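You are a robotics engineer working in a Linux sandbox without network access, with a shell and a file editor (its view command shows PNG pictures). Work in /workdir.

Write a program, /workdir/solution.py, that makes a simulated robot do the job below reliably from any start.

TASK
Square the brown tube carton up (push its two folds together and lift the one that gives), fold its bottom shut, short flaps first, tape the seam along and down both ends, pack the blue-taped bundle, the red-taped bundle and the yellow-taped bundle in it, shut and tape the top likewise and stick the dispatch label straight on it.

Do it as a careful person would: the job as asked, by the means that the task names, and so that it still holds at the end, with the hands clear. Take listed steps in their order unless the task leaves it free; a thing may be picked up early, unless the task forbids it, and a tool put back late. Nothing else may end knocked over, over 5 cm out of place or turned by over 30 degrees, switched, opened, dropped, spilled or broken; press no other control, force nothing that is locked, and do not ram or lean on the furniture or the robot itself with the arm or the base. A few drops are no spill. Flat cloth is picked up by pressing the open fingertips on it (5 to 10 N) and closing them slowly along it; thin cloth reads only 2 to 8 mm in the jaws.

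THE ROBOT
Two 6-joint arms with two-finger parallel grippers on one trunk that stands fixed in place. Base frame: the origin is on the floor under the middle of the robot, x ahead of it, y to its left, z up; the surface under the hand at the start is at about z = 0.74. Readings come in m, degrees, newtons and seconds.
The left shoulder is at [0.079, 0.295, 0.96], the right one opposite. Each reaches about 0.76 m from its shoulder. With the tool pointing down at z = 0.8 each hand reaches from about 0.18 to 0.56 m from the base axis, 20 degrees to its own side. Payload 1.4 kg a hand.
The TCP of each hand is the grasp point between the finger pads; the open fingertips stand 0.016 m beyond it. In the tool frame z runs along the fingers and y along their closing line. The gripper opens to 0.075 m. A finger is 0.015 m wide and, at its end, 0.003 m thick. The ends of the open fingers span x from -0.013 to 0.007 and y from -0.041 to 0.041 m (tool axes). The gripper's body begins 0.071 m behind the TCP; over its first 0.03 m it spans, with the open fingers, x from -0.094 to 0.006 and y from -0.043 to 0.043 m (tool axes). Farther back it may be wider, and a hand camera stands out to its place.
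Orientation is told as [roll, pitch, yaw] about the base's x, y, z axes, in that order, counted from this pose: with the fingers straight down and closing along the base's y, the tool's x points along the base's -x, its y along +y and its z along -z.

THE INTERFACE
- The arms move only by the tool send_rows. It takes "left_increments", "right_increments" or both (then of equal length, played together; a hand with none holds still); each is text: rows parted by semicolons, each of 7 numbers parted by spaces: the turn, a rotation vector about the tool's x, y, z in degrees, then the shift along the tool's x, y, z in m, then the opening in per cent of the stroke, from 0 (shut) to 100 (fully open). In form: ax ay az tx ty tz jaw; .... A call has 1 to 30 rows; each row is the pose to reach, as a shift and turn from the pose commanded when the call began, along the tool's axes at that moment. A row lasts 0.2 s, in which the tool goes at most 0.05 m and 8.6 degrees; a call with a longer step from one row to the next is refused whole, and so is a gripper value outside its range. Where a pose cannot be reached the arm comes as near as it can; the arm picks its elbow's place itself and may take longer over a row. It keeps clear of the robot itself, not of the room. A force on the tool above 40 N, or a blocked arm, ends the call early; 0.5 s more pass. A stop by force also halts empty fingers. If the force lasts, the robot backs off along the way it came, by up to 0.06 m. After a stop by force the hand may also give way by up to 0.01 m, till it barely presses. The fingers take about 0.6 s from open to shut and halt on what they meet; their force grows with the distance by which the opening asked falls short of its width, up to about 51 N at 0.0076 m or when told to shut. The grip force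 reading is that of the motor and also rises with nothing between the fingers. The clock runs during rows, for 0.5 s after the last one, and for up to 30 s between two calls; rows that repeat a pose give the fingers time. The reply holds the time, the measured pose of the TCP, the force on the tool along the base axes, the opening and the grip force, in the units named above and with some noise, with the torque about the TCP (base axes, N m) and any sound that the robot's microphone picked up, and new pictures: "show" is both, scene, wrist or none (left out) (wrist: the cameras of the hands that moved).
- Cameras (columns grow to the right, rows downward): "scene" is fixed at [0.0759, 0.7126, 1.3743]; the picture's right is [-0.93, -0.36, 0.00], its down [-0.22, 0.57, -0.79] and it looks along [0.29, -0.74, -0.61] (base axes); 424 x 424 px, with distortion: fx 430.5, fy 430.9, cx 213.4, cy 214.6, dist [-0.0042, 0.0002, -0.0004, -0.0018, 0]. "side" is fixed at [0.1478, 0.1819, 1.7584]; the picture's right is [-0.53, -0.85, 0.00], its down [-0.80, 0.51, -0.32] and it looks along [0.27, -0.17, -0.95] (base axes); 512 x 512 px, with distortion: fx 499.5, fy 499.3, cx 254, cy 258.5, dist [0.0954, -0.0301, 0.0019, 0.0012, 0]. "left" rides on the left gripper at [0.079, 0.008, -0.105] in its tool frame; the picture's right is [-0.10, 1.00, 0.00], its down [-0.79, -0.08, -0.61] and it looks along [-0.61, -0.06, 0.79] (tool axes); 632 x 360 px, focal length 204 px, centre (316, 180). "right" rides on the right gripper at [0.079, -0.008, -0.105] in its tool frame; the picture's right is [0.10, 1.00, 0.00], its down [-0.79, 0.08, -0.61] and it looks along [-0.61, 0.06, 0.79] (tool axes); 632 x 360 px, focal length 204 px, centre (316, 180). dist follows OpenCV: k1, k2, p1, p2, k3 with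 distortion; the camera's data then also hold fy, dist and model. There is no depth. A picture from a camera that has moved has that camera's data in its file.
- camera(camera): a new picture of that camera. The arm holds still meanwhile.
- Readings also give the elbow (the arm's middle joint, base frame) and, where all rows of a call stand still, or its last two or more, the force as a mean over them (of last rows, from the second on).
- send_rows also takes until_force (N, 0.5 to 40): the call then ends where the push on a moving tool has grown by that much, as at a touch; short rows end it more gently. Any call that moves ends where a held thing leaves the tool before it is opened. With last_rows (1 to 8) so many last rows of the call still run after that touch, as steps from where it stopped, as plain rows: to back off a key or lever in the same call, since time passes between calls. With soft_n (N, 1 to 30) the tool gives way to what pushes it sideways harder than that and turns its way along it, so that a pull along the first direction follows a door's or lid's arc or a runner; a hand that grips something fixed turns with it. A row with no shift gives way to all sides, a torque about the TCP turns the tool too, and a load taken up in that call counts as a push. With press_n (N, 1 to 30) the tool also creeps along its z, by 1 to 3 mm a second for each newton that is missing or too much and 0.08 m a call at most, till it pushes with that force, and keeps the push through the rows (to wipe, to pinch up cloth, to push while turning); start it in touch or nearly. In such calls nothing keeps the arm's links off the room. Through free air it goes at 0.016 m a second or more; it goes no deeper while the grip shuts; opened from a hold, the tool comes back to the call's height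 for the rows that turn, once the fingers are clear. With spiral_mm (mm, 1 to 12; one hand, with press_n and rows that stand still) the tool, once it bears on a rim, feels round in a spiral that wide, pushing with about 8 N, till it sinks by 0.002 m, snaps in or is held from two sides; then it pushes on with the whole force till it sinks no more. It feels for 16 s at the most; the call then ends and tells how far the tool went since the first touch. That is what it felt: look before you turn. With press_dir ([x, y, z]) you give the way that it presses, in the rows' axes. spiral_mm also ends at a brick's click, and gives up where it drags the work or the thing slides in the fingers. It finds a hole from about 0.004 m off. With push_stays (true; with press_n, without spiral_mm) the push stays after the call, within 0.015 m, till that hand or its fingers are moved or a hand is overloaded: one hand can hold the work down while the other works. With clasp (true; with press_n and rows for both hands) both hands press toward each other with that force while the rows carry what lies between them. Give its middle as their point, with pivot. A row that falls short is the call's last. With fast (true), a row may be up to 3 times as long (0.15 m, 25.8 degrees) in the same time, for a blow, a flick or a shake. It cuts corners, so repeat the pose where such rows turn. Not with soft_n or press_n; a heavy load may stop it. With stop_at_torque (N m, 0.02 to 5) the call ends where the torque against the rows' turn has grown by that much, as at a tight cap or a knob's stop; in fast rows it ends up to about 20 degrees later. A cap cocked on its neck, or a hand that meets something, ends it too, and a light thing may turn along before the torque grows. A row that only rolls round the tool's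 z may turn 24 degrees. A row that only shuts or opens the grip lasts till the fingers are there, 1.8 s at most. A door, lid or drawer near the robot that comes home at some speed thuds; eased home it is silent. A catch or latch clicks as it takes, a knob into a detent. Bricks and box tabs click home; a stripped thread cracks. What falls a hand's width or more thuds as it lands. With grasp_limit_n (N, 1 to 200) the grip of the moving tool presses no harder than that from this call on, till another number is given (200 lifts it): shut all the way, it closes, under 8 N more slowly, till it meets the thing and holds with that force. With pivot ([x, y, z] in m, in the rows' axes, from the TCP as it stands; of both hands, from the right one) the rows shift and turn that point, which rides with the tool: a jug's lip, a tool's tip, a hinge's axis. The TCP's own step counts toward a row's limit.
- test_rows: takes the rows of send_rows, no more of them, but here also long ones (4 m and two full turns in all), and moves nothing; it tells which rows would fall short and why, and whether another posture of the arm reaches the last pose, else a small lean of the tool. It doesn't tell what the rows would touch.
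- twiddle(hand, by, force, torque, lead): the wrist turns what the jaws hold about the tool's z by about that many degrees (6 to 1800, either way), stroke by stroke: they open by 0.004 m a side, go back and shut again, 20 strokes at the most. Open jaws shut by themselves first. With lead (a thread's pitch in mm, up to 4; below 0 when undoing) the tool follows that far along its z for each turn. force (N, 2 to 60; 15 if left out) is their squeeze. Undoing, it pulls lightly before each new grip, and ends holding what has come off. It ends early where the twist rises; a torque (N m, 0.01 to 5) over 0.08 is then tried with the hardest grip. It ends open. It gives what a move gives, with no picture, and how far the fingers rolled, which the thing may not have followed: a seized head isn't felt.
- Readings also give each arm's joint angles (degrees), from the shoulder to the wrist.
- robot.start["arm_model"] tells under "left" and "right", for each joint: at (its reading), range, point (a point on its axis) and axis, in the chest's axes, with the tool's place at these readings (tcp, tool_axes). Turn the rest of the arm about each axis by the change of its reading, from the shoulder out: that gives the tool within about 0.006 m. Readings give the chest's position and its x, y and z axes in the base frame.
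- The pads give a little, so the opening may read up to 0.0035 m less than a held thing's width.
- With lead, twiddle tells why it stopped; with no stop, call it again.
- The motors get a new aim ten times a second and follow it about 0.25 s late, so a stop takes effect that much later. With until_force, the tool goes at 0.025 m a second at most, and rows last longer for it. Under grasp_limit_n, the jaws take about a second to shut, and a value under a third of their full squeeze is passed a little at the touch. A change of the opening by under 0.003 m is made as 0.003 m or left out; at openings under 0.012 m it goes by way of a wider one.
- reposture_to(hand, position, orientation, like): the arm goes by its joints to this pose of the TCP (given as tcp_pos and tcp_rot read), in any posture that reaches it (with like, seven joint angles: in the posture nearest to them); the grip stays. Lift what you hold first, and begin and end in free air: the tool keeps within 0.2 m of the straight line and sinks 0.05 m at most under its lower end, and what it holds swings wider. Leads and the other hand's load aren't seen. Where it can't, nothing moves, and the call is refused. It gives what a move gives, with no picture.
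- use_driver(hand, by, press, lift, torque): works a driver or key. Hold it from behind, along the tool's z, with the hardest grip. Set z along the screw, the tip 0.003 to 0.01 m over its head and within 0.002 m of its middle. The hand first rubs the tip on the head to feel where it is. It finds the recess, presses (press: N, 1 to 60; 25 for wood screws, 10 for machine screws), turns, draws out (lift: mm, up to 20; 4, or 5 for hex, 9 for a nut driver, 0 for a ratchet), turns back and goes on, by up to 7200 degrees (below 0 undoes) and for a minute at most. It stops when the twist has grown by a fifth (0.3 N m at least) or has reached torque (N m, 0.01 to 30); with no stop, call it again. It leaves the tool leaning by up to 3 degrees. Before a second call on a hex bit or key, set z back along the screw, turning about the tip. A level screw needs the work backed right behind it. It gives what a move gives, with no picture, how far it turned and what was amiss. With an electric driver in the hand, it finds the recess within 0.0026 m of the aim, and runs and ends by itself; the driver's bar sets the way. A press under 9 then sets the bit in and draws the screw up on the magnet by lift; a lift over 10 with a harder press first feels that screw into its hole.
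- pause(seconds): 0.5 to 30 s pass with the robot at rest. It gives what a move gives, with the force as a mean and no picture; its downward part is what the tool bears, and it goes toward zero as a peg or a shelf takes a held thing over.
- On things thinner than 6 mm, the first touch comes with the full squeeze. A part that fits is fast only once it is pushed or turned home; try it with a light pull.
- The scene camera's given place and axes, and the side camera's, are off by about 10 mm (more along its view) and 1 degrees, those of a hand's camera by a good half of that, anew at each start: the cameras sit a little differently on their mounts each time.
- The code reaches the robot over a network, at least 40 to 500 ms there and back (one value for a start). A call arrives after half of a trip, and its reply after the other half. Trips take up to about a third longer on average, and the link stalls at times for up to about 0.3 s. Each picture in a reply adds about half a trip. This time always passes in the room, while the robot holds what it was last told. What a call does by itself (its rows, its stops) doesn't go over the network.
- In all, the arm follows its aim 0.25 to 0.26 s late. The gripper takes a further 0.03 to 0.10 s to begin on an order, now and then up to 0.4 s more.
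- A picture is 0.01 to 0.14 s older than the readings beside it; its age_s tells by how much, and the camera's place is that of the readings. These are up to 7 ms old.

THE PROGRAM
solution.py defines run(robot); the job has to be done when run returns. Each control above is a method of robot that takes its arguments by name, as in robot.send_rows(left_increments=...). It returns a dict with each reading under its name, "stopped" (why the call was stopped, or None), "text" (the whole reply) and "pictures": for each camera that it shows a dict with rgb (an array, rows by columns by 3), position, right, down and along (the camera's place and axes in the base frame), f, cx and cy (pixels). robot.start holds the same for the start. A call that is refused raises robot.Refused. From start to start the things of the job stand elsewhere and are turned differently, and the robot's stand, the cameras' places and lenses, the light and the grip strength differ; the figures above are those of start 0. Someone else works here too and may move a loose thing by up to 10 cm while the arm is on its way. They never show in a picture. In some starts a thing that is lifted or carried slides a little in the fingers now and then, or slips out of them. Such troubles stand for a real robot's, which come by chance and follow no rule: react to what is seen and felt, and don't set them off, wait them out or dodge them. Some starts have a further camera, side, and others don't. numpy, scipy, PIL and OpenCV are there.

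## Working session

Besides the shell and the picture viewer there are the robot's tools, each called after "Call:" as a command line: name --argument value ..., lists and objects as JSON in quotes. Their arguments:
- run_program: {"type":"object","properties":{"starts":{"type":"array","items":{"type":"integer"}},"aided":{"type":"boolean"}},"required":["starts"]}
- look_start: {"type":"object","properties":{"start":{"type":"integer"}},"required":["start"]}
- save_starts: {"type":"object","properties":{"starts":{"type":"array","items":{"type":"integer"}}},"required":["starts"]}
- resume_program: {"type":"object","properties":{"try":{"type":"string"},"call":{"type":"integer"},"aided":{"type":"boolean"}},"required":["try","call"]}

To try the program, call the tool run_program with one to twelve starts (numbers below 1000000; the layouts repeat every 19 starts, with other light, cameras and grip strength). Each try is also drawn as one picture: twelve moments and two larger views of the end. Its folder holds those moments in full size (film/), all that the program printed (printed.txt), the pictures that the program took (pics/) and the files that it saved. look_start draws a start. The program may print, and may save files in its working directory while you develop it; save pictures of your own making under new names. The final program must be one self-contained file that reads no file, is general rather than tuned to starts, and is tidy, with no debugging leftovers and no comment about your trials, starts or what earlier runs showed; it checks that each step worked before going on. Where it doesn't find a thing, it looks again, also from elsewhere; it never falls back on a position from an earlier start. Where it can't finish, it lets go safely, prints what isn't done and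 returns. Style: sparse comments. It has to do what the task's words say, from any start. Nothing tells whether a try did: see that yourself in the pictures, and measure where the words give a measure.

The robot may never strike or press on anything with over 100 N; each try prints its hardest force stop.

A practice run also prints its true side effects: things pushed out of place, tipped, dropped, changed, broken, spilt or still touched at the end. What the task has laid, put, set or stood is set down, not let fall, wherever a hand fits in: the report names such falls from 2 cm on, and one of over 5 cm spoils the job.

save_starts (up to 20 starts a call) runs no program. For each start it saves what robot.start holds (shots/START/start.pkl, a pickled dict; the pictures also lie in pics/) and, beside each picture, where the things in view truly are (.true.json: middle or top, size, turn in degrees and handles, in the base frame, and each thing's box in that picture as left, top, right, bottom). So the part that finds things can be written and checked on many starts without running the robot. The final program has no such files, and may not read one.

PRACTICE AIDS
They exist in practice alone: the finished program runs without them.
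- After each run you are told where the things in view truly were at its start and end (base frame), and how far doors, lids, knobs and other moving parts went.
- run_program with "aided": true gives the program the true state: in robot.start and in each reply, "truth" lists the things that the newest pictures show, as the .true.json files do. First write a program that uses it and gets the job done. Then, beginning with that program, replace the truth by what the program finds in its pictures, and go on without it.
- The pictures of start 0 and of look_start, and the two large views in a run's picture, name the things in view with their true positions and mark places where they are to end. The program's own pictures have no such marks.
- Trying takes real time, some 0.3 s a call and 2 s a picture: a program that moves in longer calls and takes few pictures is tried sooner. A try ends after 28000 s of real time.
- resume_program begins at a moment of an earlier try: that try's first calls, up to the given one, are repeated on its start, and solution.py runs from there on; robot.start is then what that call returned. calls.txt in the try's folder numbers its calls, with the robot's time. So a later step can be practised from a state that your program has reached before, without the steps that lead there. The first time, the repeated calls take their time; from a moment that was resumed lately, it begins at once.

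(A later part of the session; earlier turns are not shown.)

```bash
cd /workdir && wc -l src/*.py
```

```text
   197 src/10_geometry.py
   180 src/20_arm.py
   192 src/30_motion.py
   226 src/40_sight.py
   138 src/50_things.py
   232 src/60_looking.py
   325 src/65_planning.py
   277 src/70_opening.py
   463 src/80_closing.py
   256 src/90_packing.py
    16 src/95_run.py
  2502 total
```

```bash
cd /workdir && cat src/10_geometry.py src/20_arm.py
```

```text
"""Squares a tube carton up, tapes its bottom, packs three bundles, tapes its top and labels it."""
import math
import re
from types import SimpleNamespace

import cv2
import numpy as np
from scipy.spatial.transform import Rotation


class Trouble(Exception):
    """A step did not work."""


# ---------------------------------------------------------------- geometry (metres and degrees; all of it takes arrays)

UP = np.array([0.0, 0.0, 1.0])
TABLE = 0.74


def vec(*parts):
    return np.stack(np.broadcast_arrays(*parts), -1).astype(float)


def column(*values):
    """Moments of a motion, laid across the candidates of a search."""
    return np.array(values, float)[:, None]


def norm(v):
    return np.linalg.norm(v, axis=-1)


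def unit(v):
    return v / (norm(v)[..., None] + 1e-12)


def sin(deg):
    return np.sin(np.radians(deg))


def cos(deg):
    return np.cos(np.radians(deg))


def wrap(deg, period=360.0):
    return (deg + period / 2) % period - period / 2


def heading(v):
    return np.degrees(np.arctan2(v[..., 1], v[..., 0]))


def least(*scores):
    """For each candidate, its worst score over all moments; a little less where others are nearly as bad."""
    scores = np.array(np.broadcast_arrays(*[s.min(0) if np.ndim(s) > 1 else s for s in scores]))
    return scores.min(0) - 2.5 * np.log(np.exp((scores.min(0) - scores) / 2.5).sum(0))


def spin(axis, deg):
    R = np.zeros(np.shape(deg) + (3, 3))
    i, j = (axis + 1) % 3, (axis + 2) % 3
    R[..., axis, axis] = 1
    R[..., i, i] = R[..., j, j] = cos(deg)
    R[..., j, i] = sin(deg)
    R[..., i, j] = -R[..., j, i]
    return R


def rx(deg):
    return spin(0, deg)


def ry(deg):
    return spin(1, deg)


def rz(deg):
    return spin(2, deg)


def act(R, v):
    v = np.asarray(v, float)
    return v @ R.T if R.ndim == 2 else np.einsum("...ij,...j->...i", R, v)


def flip(R):
    return np.swapaxes(R, -1, -2)


def rotvec(R):
    return Rotation.from_matrix(np.array(R).reshape(-1, 3, 3)).as_rotvec(degrees=True).reshape(R.shape[:-1])


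def from_rotvec(v):
    return Rotation.from_rotvec(np.array(v, float).reshape(-1, 3), degrees=True).as_matrix().reshape(np.shape(v) + (3,))


class Pose:
    def __init__(self, p=(0, 0, 0), R=np.eye(3)):
        self.p, self.R = np.asarray(p, float), np.asarray(R, float)

    def __matmul__(self, other):
        if isinstance(other, Pose):
            return Pose(self @ other.p, self.R @ other.R)
        return act(self.R, other) + self.p

    def listed(self):
        shape = np.broadcast_shapes(self.p.shape[:-1], self.R.shape[:-2])
        places = np.broadcast_to(self.p, shape + (3,)).reshape(-1, 3)
        return [Pose(p, R) for p, R in zip(places, np.broadcast_to(self.R, shape + (3, 3)).reshape(-1, 3, 3))]

    def inv(self):
        return Pose(-act(flip(self.R), self.p), flip(self.R))

    def moved(self, x=0.0, y=0.0, z=0.0):
        return Pose(self.p + vec(x, y, z), self.R)

    def along(self, x=0.0, y=0.0, z=0.0):
        return Pose(self @ vec(x, y, z), self.R)

    def turned(self, R):
        return Pose(self.p, self.R @ R)

    def blend(self, other, share):
        share = np.asarray(share, float)[..., None]
        return Pose(self.p + share * (other.p - self.p), self.R @ from_rotvec(share * rotvec(flip(self.R) @ other.R)))

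    def gap(self, other):
        return norm(other.p - self.p), norm(rotvec(flip(self.R) @ other.R))

    @property
    def yaw(self):
        return heading(self.R[..., 0])


def spot(x, y, yaw, z=TABLE):
    return Pose(vec(x, y, z), rz(yaw))


def stacked(poses):
    return Pose([pose.p for pose in poses], [pose.R for pose in poses])


def nudge(values):
    return Pose(values[:3], from_rotvec(values[3:6]))


class Box:
    def __init__(self, pose, low, high):
        self.pose, self.half = pose.along(*np.add(low, high) / 2), np.subtract(high, low) / 2

    def distance(self, points):
        """From points, which run along their last axis but one, to the box; negative inside."""
        x, y, z = (points[..., k] - np.float32(self.pose.p[..., k, None]) for k in range(3))
        R, half = np.float32(self.pose.R)[..., None], np.float32(self.half)
        a, b, c = (np.abs(x * R[..., 0, k, :] + y * R[..., 1, k, :] + z * R[..., 2, k, :]) - half[k] for k in range(3))
        outside = np.sqrt(np.maximum(a, 0) ** 2 + np.maximum(b, 0) ** 2 + np.maximum(c, 0) ** 2)
        return outside + np.minimum(np.maximum(np.maximum(a, b), c), 0)

    def points(self, count=(2, 2, 2)):
        grid = vec(*np.meshgrid(*[np.linspace(-h, h, n) if n > 1 else [0] for h, n in zip(self.half, count)])).reshape(-1, 3)
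        return self.pose.p[..., None, :] + grid @ flip(self.pose.R)

    def hit(self, origin, rays):
        """How far each ray gets before it enters the box."""
        start, rays = self.pose.inv() @ origin, rays @ self.pose.R + 1e-9
        a, b = (-self.half - start) / rays, (self.half - start) / rays
        near, far = np.minimum(a, b).max(-1), np.maximum(a, b).min(-1)
        return np.where((near < far) & (near > 0), near, np.inf)


def spans(ranges):
    """A range is (low, wished, high[, weight]) or a fixed value. Gives the free ones' columns, and a way to name values."""
    free = {name: (*r, 4.0)[:4] for name, r in ranges.items() if isinstance(r, tuple)}
    return *np.array(list(free.values()), float).T, lambda values: SimpleNamespace(**{**ranges, **dict(zip(free, values))})


def search(score, enough=25.0, effort=1, **ranges):
    """Values whose scores are all good and that stay near the wished ones."""
    low, wished, high, weight, named = spans(ranges)
    rng = np.random.default_rng(1)
    count = 40 * len(low) * effort
    trials = np.vstack([np.clip(wished, low, high), rng.uniform(low, high, (2 * count, len(low)))])
    kept = np.zeros((0, len(low) + 2))
    for step in range(5 + 2 * effort):
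        scores = np.array([np.broadcast_to(part, len(trials)) for part in score(named(trials.T))])
        worth = np.where(scores > 0, -enough * np.expm1(-2 * np.abs(scores) / enough), 3 * scores).sum(0)
        worth -= (2 * (trials - wished) / (high - low + 1e-9)) ** 2 @ weight
        kept = np.vstack([kept, np.column_stack([trials, scores.min(0), worth])])
        kept = kept[np.argsort(-kept[:, -1])[:count // 10]]
        a, b, c = kept[rng.integers(len(kept), size=(3, count)), :-2]
        noise = rng.normal(size=a.shape) * (high - low) * 0.12 * 0.7 ** step
        trials = np.clip(a + 0.5 * (b - c) + noise * (rng.random(a.shape) < 0.5), low, high)
    best = named(kept[0, :-2])
    best.ease = kept[0, -2]
    return best


# ---------------------------------------------------------------- the arms' build

HANDS = ("left", "right")
OTHER = {"left": "right", "right": "left"}
ROOT = {"left": vec(0.06, 0.3, 0.96), "right": vec(0.06, -0.3, 0.96)}
UPPER, FORE, FORE_BEND = 0.264, math.hypot(0.245, 0.06), math.atan2(0.06, 0.245)
WRIST_LINK, WRIST_TO_TCP = 0.074, vec(0.044, 0, 0.1663)
LOW, HIGH = vec(-148, -88, 2, -88, -88, -118), vec(148, 118, 175, 88, 88, 118)
DOWN = np.diag([-1.0, 1.0, -1.0])
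STROKE = 0.075

# Points of the tool: the fingertips, the fingers' straight edge, the camera's front.
TIP, EDGE, LENS = vec(-0.002, 0, 0.016), vec(0.007, 0, -0.012), vec(0.085, 0, -0.103)

STIFFNESS = np.radians([80, 80, 80, 11, 10, 10])
FRICTION_LAG = vec(0.2, 0.42, 0.1, 0.15, 0.17, 0.18)
LAG_SPREAD = vec(0.25, 0.45, 0.3, 0.3, 0.3, 0.3)
MOST_BEYOND = vec(0.115, 21.0)
LINK_GIVE = vec(0, 0.03, 0.02, 0.42, 0.45, 0.4)


def aim(yaw, lean=0.0, roll=0.0):
    """Fingers down with the camera behind them, leant toward the heading yaw, then rolled about themselves."""
    return rz(yaw) @ ry(-lean) @ DOWN @ rz(roll)


def with_point(point, place, R):
    """The tool's pose that has one of its points at a place."""
    return Pose(place - act(R, point), R)


def forward(hand, q):
    """The tool's pose, and a point and the axis of each joint."""
    R1 = rz(q[..., 0])
    R3 = R1 @ ry(q[..., 1] + q[..., 2] - 90)
    R4 = R3 @ ry(q[..., 3])
    R = R4 @ rz(q[..., 4]) @ rx(q[..., 5]) @ ry(90)
    shoulder = ROOT[hand] + 0.02 * R1[..., 0]
    elbow = shoulder + UPPER * (R1 @ ry(q[..., 1]))[..., 2]
    knuckle = elbow + R3 @ vec(0.245, 0, 0.06)
    wrist = knuckle + WRIST_LINK * R4[..., 0]
    points = np.stack([shoulder - 0.02 * R1[..., 0], shoulder, elbow, knuckle, wrist, wrist], -2)
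    axes = np.stack([R1[..., 2], R1[..., 1], R1[..., 1], R1[..., 1], R4[..., 2], R[..., 2]], -2)
    return Pose(wrist + R @ WRIST_TO_TCP, R), points, axes


def tool_at(hand, q):
    return forward(hand, q)[0]


def solve(hand, pose):
    """The joint angles for a pose, and the reach that is left."""
    wx, wy, wz = np.moveaxis(pose.p - pose.R @ WRIST_TO_TCP - ROOT[hand], -1, 0)
    q1 = np.arctan2(wy, wx)
    c, s = np.cos(q1), np.sin(q1)
    across = [c * pose.R[..., 1, k] - s * pose.R[..., 0, k] for k in range(3)]
    pitch = np.arctan2(-pose.R[..., 2, 2], c * pose.R[..., 0, 2] + s * pose.R[..., 1, 2])
    r = np.hypot(wx, wy) - 0.02 - WRIST_LINK * np.cos(pitch)
    z = wz + WRIST_LINK * np.sin(pitch)
    d = np.hypot(r, z)
    bend = np.arccos(np.clip((d * d - UPPER ** 2 - FORE ** 2) / (2 * UPPER * FORE), -1, 0.995))
    q2 = np.arctan2(r, z) - np.arctan2(FORE * np.sin(bend), UPPER + FORE * np.cos(bend))
    q3 = bend + FORE_BEND
    q = vec(q1, q2, q3, pitch - q2 - q3 + math.pi / 2, np.arcsin(np.clip(across[2], -1, 1)), np.arctan2(across[0], across[1]))
    return wrap(np.degrees(q)), UPPER + FORE - 0.004 - d


def levers(hand, q, point):
    """The joint torques for a unit force along each base axis at a point of the tool."""
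    tool, points, axes = forward(hand, q)
    return np.cross(axes, (tool @ point)[..., None, :] - points)


def strained(hand, q, force, point=TIP):
    return q + act(levers(hand, q, point), force) / STIFFNESS


def pushing(hand, pose, force, point=TIP):
    """The command under which the soft arm stands at this pose while it pushes with this force."""
    return tool_at(hand, strained(hand, solve(hand, pose)[0], force, point))


def sag(hand, q):
    """How far the links bend under their own weight, which the readings do not show."""
    tool, points, axes = forward(hand, q)
    middles = (points[..., 1:5, :] + points[..., 2:, :]) / 2
    centres = np.concatenate([middles, (tool @ vec(-0.03, 0, -0.1))[..., None, :]], -2)
    weights = np.triu(np.tile(vec(13.7, 9.8, 4.5, 3.9, 8.8), (6, 1)), -1)
    arms = np.cross(axes[..., None, :], centres[..., None, :, :] - points[..., None, :])[..., 2]
    return -(arms * weights).sum(-1) * LINK_GIVE


# ---------------------------------------------------------------- room to move

FINGER = np.array([(-0.003, 0, 0.009, 0.007), (-0.008, 0.001, -0.008, 0.011), (-0.022, 0.004, -0.026, 0.014),
                   (-0.044, 0.008, -0.045, 0.015), (-0.010, 0.008, -0.050, 0.015), (-0.080, 0.013, -0.058, 0.012)])
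HAND = np.array([(x, y, -0.086, 0.016) for x in (-0.079, -0.044, -0.009) for y in (-0.034, 0.034)]
                + [(-0.044, 0, -0.125, 0.034), (0.04, 0, -0.122, 0.01), (0.087, 0, -0.113, 0.019)])
WRIST = np.array([(0.074, 0, 0, 0.036), (0.08, 0, 0.03, 0.03), (0.071, 0, 0.065, 0.037)])
FOREARM = np.array([(0.248, 0, 0.057, 0.05), (0.2, 0, 0.062, 0.043), (0.15, 0, 0.066, 0.037), (0.1, 0, 0.06, 0.038), (0.032, 0, 0.054, 0.066)])
UPPER_ARM = np.array([(0, 0, 0.26, 0.047), (0, 0, 0.18, 0.058), (0, 0, 0.1, 0.055), (0, 0, 0.03, 0.06)])
FINGERS, GRIPPER = 2 * len(FINGER), 2 * len(FINGER) + len(HAND)
NOTHING = np.zeros((0, 4))
ARM_GAP = 0.008
SWEEP = vec(7, 7, 6, 4.5, 3.5, 2)
TABLE_TOP = Box(Pose(), (-1, -2, TABLE - 1), (2, 2, TABLE))
TRUNK = [Box(Pose(), (-0.06, -0.41, 0.775), (0.18, 0.41, 0.835)), Box(Pose(), (-0.082, -0.035, 0.8), (-0.012, 0.035, 1.8))] + [
    Box(Pose(root), (-0.057, -0.057, -0.13), (0.057, 0.057, 0.048)) for root in ROOT.values()]


class Stance:
    """An arm at some joint angles, as balls that fill its fingers, its hand, what it holds and its links."""

    def __init__(self, hand, q, jaw=0.0, held=NOTHING, reach=1.0):
        self.hand, self.q, self.reach = hand, q, reach
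        tool, points, _ = forward(hand, q)
        finger, base = FINGER + vec(0, jaw * STROKE / 200, 0, 0), rz(q[..., 0])
        links = [(tool.p, tool.R, np.vstack([finger, finger * vec(1, -1, 1, 1), HAND, held])),
                 (points[..., 3, :], base @ ry(q[..., 1:4].sum(-1) - 90), WRIST),
                 (points[..., 2, :], base @ ry(q[..., 1:3].sum(-1) - 90), FOREARM), (points[..., 1, :], base @ ry(q[..., 1]), UPPER_ARM)]
        centres = np.concatenate([p[..., None, :] + balls[:, :3] @ flip(R) for p, R, balls in links], -2)
        self.centres = np.moveaxis(np.ascontiguousarray(np.moveaxis(centres, -1, 0), np.float32), 0, -1)
        self.radii = np.float32(np.concatenate([balls[:, 3] for _, _, balls in links]))

    def gap(self, box, first=0):
        return 1000 * (box.distance(self.centres[..., first:-3, :]) - self.radii[first:-3]).min(-1)

    def apart(self, other):
        a, b = np.ascontiguousarray(self.centres), other.centres
        gaps = -2 * a @ np.ascontiguousarray(flip(b))
        gaps += (a * a).sum(-1)[..., None] + 1e-6
        gaps += (b * b).sum(-1)[..., None, :]
        np.sqrt(gaps, out=gaps)
        gaps -= self.radii[:, None] + other.radii
        return 1000 * (gaps.reshape(*gaps.shape[:-2], -1).min(-1) - ARM_GAP)


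def route(clearance, a, b, gap):
    """Joint angles that lead from a to b clear of everything, or None. A tree of short legs grows from each end."""
    rng, ends = np.random.default_rng(gap), [(q, clearance(q) - 2) for q in (a, b)]

    def far(u, v):
        return norm((u - v) * SWEEP)

    def free(q):
        return clearance(q) > np.minimum(gap, np.minimum(*[there + 0.1 * far(q, end) for end, there in ends]))

    def open_between(u, v):
        return free(np.linspace(u, v, 2 + int(far(u, v) / 6))).all()

    def back(nodes, parents, k):
        return [nodes[k], *back(nodes, parents, parents[k])] if k else [nodes[0]]

    def tightened(way):
        ahead, way = [point for u, v in zip(way, way[1:]) for point in ((u + v) / 2, v)], way[:1]
        while ahead:
            skip = next((n for n in range(len(ahead) - 1, 0, -1) if open_between(way[-1], ahead[n])), 0)
            way, ahead = [*way, ahead[skip]], ahead[skip + 1:]
        return way

    if open_between(a, b):
        return [a, b]
    trees = [(a[None], [0]), (b[None], [0])]
    for step in range(160):
        (nodes, parents), (others, _) = trees[step % 2], trees[1 - step % 2]
        wanted = np.arange(len(others))[-16:]
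        strays = np.vstack([nodes, others])[rng.integers(len(nodes) + len(others), size=32)] + rng.normal(size=(32, 6)) * rng.choice((30, 90), (32, 1)) / SWEEP
        aims = np.vstack([others[wanted], strays])
        nearest = far(aims[:, None], nodes).argmin(1)
        length = far(aims, nodes[nearest])
        legs = nodes[nearest] + (aims - nodes[nearest]) * (np.minimum(1, 90 / (length + 1e-9)) * column(*np.arange(1, 16) / 15))[..., None]
        reached = np.cumprod(free(legs), 0).sum(0)
        for k in np.flatnonzero(((reached == 15) & (length < 90))[:len(wanted)]):
            way = back(nodes, parents, nearest[k])[::-1] + back(*trees[1 - step % 2], wanted[k])
            return tightened(tightened(tightened(way)[::-1])[::-1])[::-1 if step % 2 else 1]
        grown = np.flatnonzero(reached > 2)
        trees[step % 2] = np.vstack([nodes, legs[reached[grown] - 1, grown]]), [*parents, *nearest[grown]]
    return None
```

```bash
cd /workdir && cat src/30_motion.py
```

```text
# ---------------------------------------------------------------- motion

class Arms:
    """Moves the arms in true coordinates: the joints' offsets are taken off orders and put on readings."""

    def __init__(self, robot):
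        self.robot, self.reply = robot, robot.start
        self.offset = {hand: np.zeros(6) for hand in HANDS}
        self.told = {hand: self.reading(hand) for hand in HANDS}
        self.jaw = {hand: min(100.0, 100 * self.width(hand) / STROKE) for hand in HANDS}
        self.held = {hand: NOTHING for hand in HANDS}
        self.load = {hand: (0.0, TIP) for hand in HANDS}
        self.adrift, self.sounds, self.beyond = set(HANDS), [], MOST_BEYOND
        self.boxes = {"trunk": TRUNK}

    def reading(self, hand):
        R = Rotation.from_euler("xyz", self.reply[hand + "_tcp_rot"], degrees=True).as_matrix()
        return Pose(self.reply[hand + "_tcp_pos"], R @ DOWN)

    def width(self, hand):
        return self.reply[hand + "_width"]

    def true_joints(self, hand, pose):
        q = solve(hand, pose)[0] + self.offset[hand]
        return q + sag(hand, q)

    def hold(self, hand, grip=Pose(), balls=NOTHING, weight=0.0):
        """Notes what the hand carries: the tool's pose and some balls, both in the thing's axes."""
        self.held[hand] = np.column_stack([grip.inv() @ balls[:, :3], balls[:, 3]])
        self.load[hand] = (weight, grip.inv() @ vec(0, 0, 0.025))

    def give(self, hand, q):
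        weight, middle = self.load[hand]
        return act(levers(hand, q, middle), weight * UP) / STIFFNESS

    def orders(self, hand, path):
        """What to command for a path; each joint is aimed a little beyond its goal, to make up for its friction."""
        before, lag = self.true_joints(hand, self.reading(hand)), 0.0
        for q in [solve(hand, pose)[0] for part in path for pose in part.listed()]:
            before, lag = q, np.clip(lag + 6 * (q - before), -1, 1)
            yield tool_at(hand, np.clip(q + lag * FRICTION_LAG + self.give(hand, q) - sag(hand, q) - self.offset[hand], LOW + 0.5, HIGH - 0.5))

    def tool(self, hand):
        return tool_at(hand, self.true_joints(hand, self.reading(hand)))

    def aimed_joints(self, hand):
        q = self.true_joints(hand, self.told[hand])
        return q - self.give(hand, q)

    def aimed(self, hand):
        return tool_at(hand, self.aimed_joints(hand))

    def felt(self, hand, point=TIP):
        """The force with which that point of the tool pushes, from how far the joints give."""
        q = self.true_joints(hand, self.reading(hand))
        give = (self.aimed_joints(hand) - q) / LAG_SPREAD
        return np.linalg.lstsq(levers(hand, q, point) / (STIFFNESS * LAG_SPREAD)[:, None], give, rcond=None)[0]

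    def stance(self, hand, pose=None, jaw=0.0, held=NOTHING):
        if pose is None:
            return Stance(hand, self.true_joints(hand, self.reading(hand)), self.jaw[hand], self.held[hand])
        q, reach = solve(hand, pose)
        return Stance(hand, q, jaw, held, reach)

    def obstacles(self, *without):
        return [box for name, group in self.boxes.items() if name not in without for box in group]

    def ease(self, *stances, beside=None, touch=(), avoid=(), without=()):
        """The least gap in mm, where a degree to a joint's limit counts as three; the fingers may touch some boxes."""
        boxes = self.obstacles("carton", *without)
        scores = [stances[0].apart(other) for other in (*stances[1:], beside) if other]
        for s in stances:
            q = s.q - self.offset[s.hand]
            scores += [5 + 3 * np.minimum(q - LOW, HIGH - q).min(-1), 4 + 1500 * s.reach]
            scores += [s.gap(box) for box in (*boxes, *avoid)] + [s.gap(box, FINGERS) for box in (TABLE_TOP, *touch)]
        return least(*scores)

    def send(self, rows, again=2, **options):
        count = len(next(iter(rows.values())))
        for first in range(0, count, 30):
            parts, texts = {hand: todo[first:first + 30] for hand, todo in rows.items()}, {}
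            for hand, part in parts.items():
                steps = self.told[hand].inv() @ stacked([pose for pose, _ in part])
                texts[hand + "_increments"] = ";".join("%.3f %.3f %.3f %.5f %.5f %.5f %.1f" % (*turn, *shift, jaw)
                                                       for turn, shift, (_, jaw) in zip(rotvec(steps.R), steps.p, part))
            self.reply = self.robot.send_rows(**texts, **options)
            self.sounds += re.findall(r"\w+", "".join(re.findall("heard:(.*)", self.reply["text"])))
            for hand, part in parts.items():
                self.told[hand], self.jaw[hand] = part[-1]
            if self.reply["stopped"] or "out of reach" in self.reply["text"]:
                self.told.update({hand: self.reading(hand) for hand in rows})
                self.adrift.update(HANDS)
                stop = re.search(r"row (\d+) \((\w+) hand\): the (force|held thing)", self.reply["stopped"] or "")
                if again and stop and (stop[2] not in rows if stop[3] == "force" else self.jaw[stop[2]] > 20):
                    return self.carry_on({hand: todo[first + int(stop[1]) - 1:] for hand, todo in rows.items()}, again - 1, **options)
                raise Trouble("a move was cut short (%s)" % (self.reply["stopped"] or "out of reach"))

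    def carry_on(self, rows, again, **options):
        """A jolt on a hand that holds something down, or card that slips from open fingers, relaxes both arms; they take their orders up again."""
        orders = {hand: [rows[hand][0][0] if hand in rows else self.told[hand]] for hand in HANDS}
        self.told = {hand: self.reading(hand) for hand in HANDS}
        self.send(self.rows(orders, 0.06, 20), again)
        self.send(rows, again, **options)

    def rows(self, orders, speed, turn, jaw=None):
        paths, rows = {hand: [self.told[hand], *path] for hand, path in orders.items()}, {hand: [] for hand in orders}
        for k in range(1, max(map(len, paths.values()))):
            legs = {hand: (path[min(k, len(path)) - 1], path[min(k, len(path) - 1)]) for hand, path in paths.items()}
            far, turned = np.max([a.gap(b) for a, b in legs.values()], 0)
            count = max(1, math.ceil(5 * max(far / speed, turned / turn)))
            for hand, (a, b) in legs.items():
                opening = (jaw or {}).get(hand, self.jaw[hand])
                rows[hand] += [(pose, opening) for pose in a.blend(b, np.arange(1, count + 1) / count).listed()]
        return rows

    def move(self, speed=0.1, turn=30.0, jaw=None, **paths):
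        """The hands pass their poses in step."""
        self.send(self.rows({hand: self.orders(hand, path if isinstance(path, list) else [path]) for hand, path in paths.items()}, speed, turn, jaw))

    def grip(self, hand, jaw, force=200):
        if jaw != self.jaw[hand]:
            self.send({hand: [(self.told[hand], jaw)]}, grasp_limit_n=force)

    def exact(self, tolerance=0.0012, speed=0.05, **poses):
        """Brings the tools closely to their poses in free air."""
        for _ in range(3):
            if poses:
                self.move(speed, **poses)
            poses = {hand: pose for hand, pose in poses.items() if (np.abs(self.tool(hand).p - pose.p) > tolerance).any()}

    def feel_table(self, **poses):
        """Presses fingertips lightly on the table. Gives for each hand how much higher than reckoned it meets it."""
        self.move(0.05, **{hand: [pose.moved(z=0.008), pushing(hand, pose, -3 * UP)] for hand, pose in poses.items()})
        errors = {hand: (self.tool(hand) @ TIP - pose @ TIP)[2] for hand, pose in poses.items()}
        return {hand: error if -0.007 < error < 0.014 else 0.0 for hand, error in errors.items()}

    def bear_down(self, hand, most, beside=None, slant=0.0):
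        """Presses where the fingers stand, as hard as the soft arm can without counting as blocked or as about to meet the robot.

        The robot judges both by the commanded poses; beside is the other hand's path meanwhile."""
        def commanded(hand, path):
            return stacked(list(self.orders(hand, [path])))

        pushes = pushing(hand, self.tool(hand), np.arange(3, most + 0.1, 0.5)[:, None] * (slant - UP))
        orders = commanded(hand, pushes)
        arm = self.stance(hand, Pose(orders.p[:, None], orders.R[:, None]), self.jaw[hand])
        gaps = [arm.gap(box) for box in TRUNK] + ([arm.apart(self.stance(OTHER[hand], commanded(OTHER[hand], beside), 30))] if beside else [])
        allowed = (np.transpose(self.reading(hand).gap(orders)) < self.beyond).all(1) & (np.hstack(gaps).min(1) > 2)
        try:
            self.move(0.08, **{hand: pushes.listed()[max(0, np.cumprod(allowed).sum() - 1)]})
        except Trouble:
            self.beyond = 0.92 * self.beyond
            raise

    def settle(self, *hands):
        """After a stop the commanded pose is known only roughly; an absolute order settles it."""
        for hand in hands:
            self.told[hand] = self.reading(hand)
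            try:
                self.reply = self.robot.reposture_to(hand=hand, position=list(self.reply[hand + "_tcp_pos"]),
                                                     orientation=list(self.reply[hand + "_tcp_rot"]),
                                                     like=list(self.reply[hand + "_joint angles"]))
                self.adrift.discard(hand)
            except self.robot.Refused:
                pass

    def go(self, hand, goal, speed=0.24, without=()):
        """Travels to a pose round whatever is in the way."""
        if hand in self.adrift:
            self.settle(hand)
        other = self.stance(OTHER[hand])
        boxes = [TABLE_TOP, *self.obstacles(*without)]

        def clearance(q):
            s, read = Stance(hand, q, self.jaw[hand], self.held[hand]), q - self.offset[hand]
            return np.min([6 * np.minimum(read - LOW, HIGH - read).min(-1), s.apart(other)] + [s.gap(box) for box in boxes], 0)

        for gap in (25, 12, 4):
            way = route(clearance, self.stance(hand).q, solve(hand, goal)[0], gap)
            if way:
                break
        else:
            raise Trouble("no way for the %s hand" % hand)
        poses, speed = [], min(speed, 0.15) if self.load[hand][0] else speed
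        for a, b in zip(way, way[1:]):
            fine = np.linspace(a, b, 21)
            far, turned = 20 * np.max(tool_at(hand, fine[:-1]).gap(tool_at(hand, fine[1:])), 1)
            count = max(1, math.ceil(max(far / 0.19, turned / 33) / speed))
            poses += [tool_at(hand, np.linspace(a, b, count + 1)[1:]), tool_at(hand, b)]
        self.move(0.245, 42, **{hand: poses[:-1]})
```

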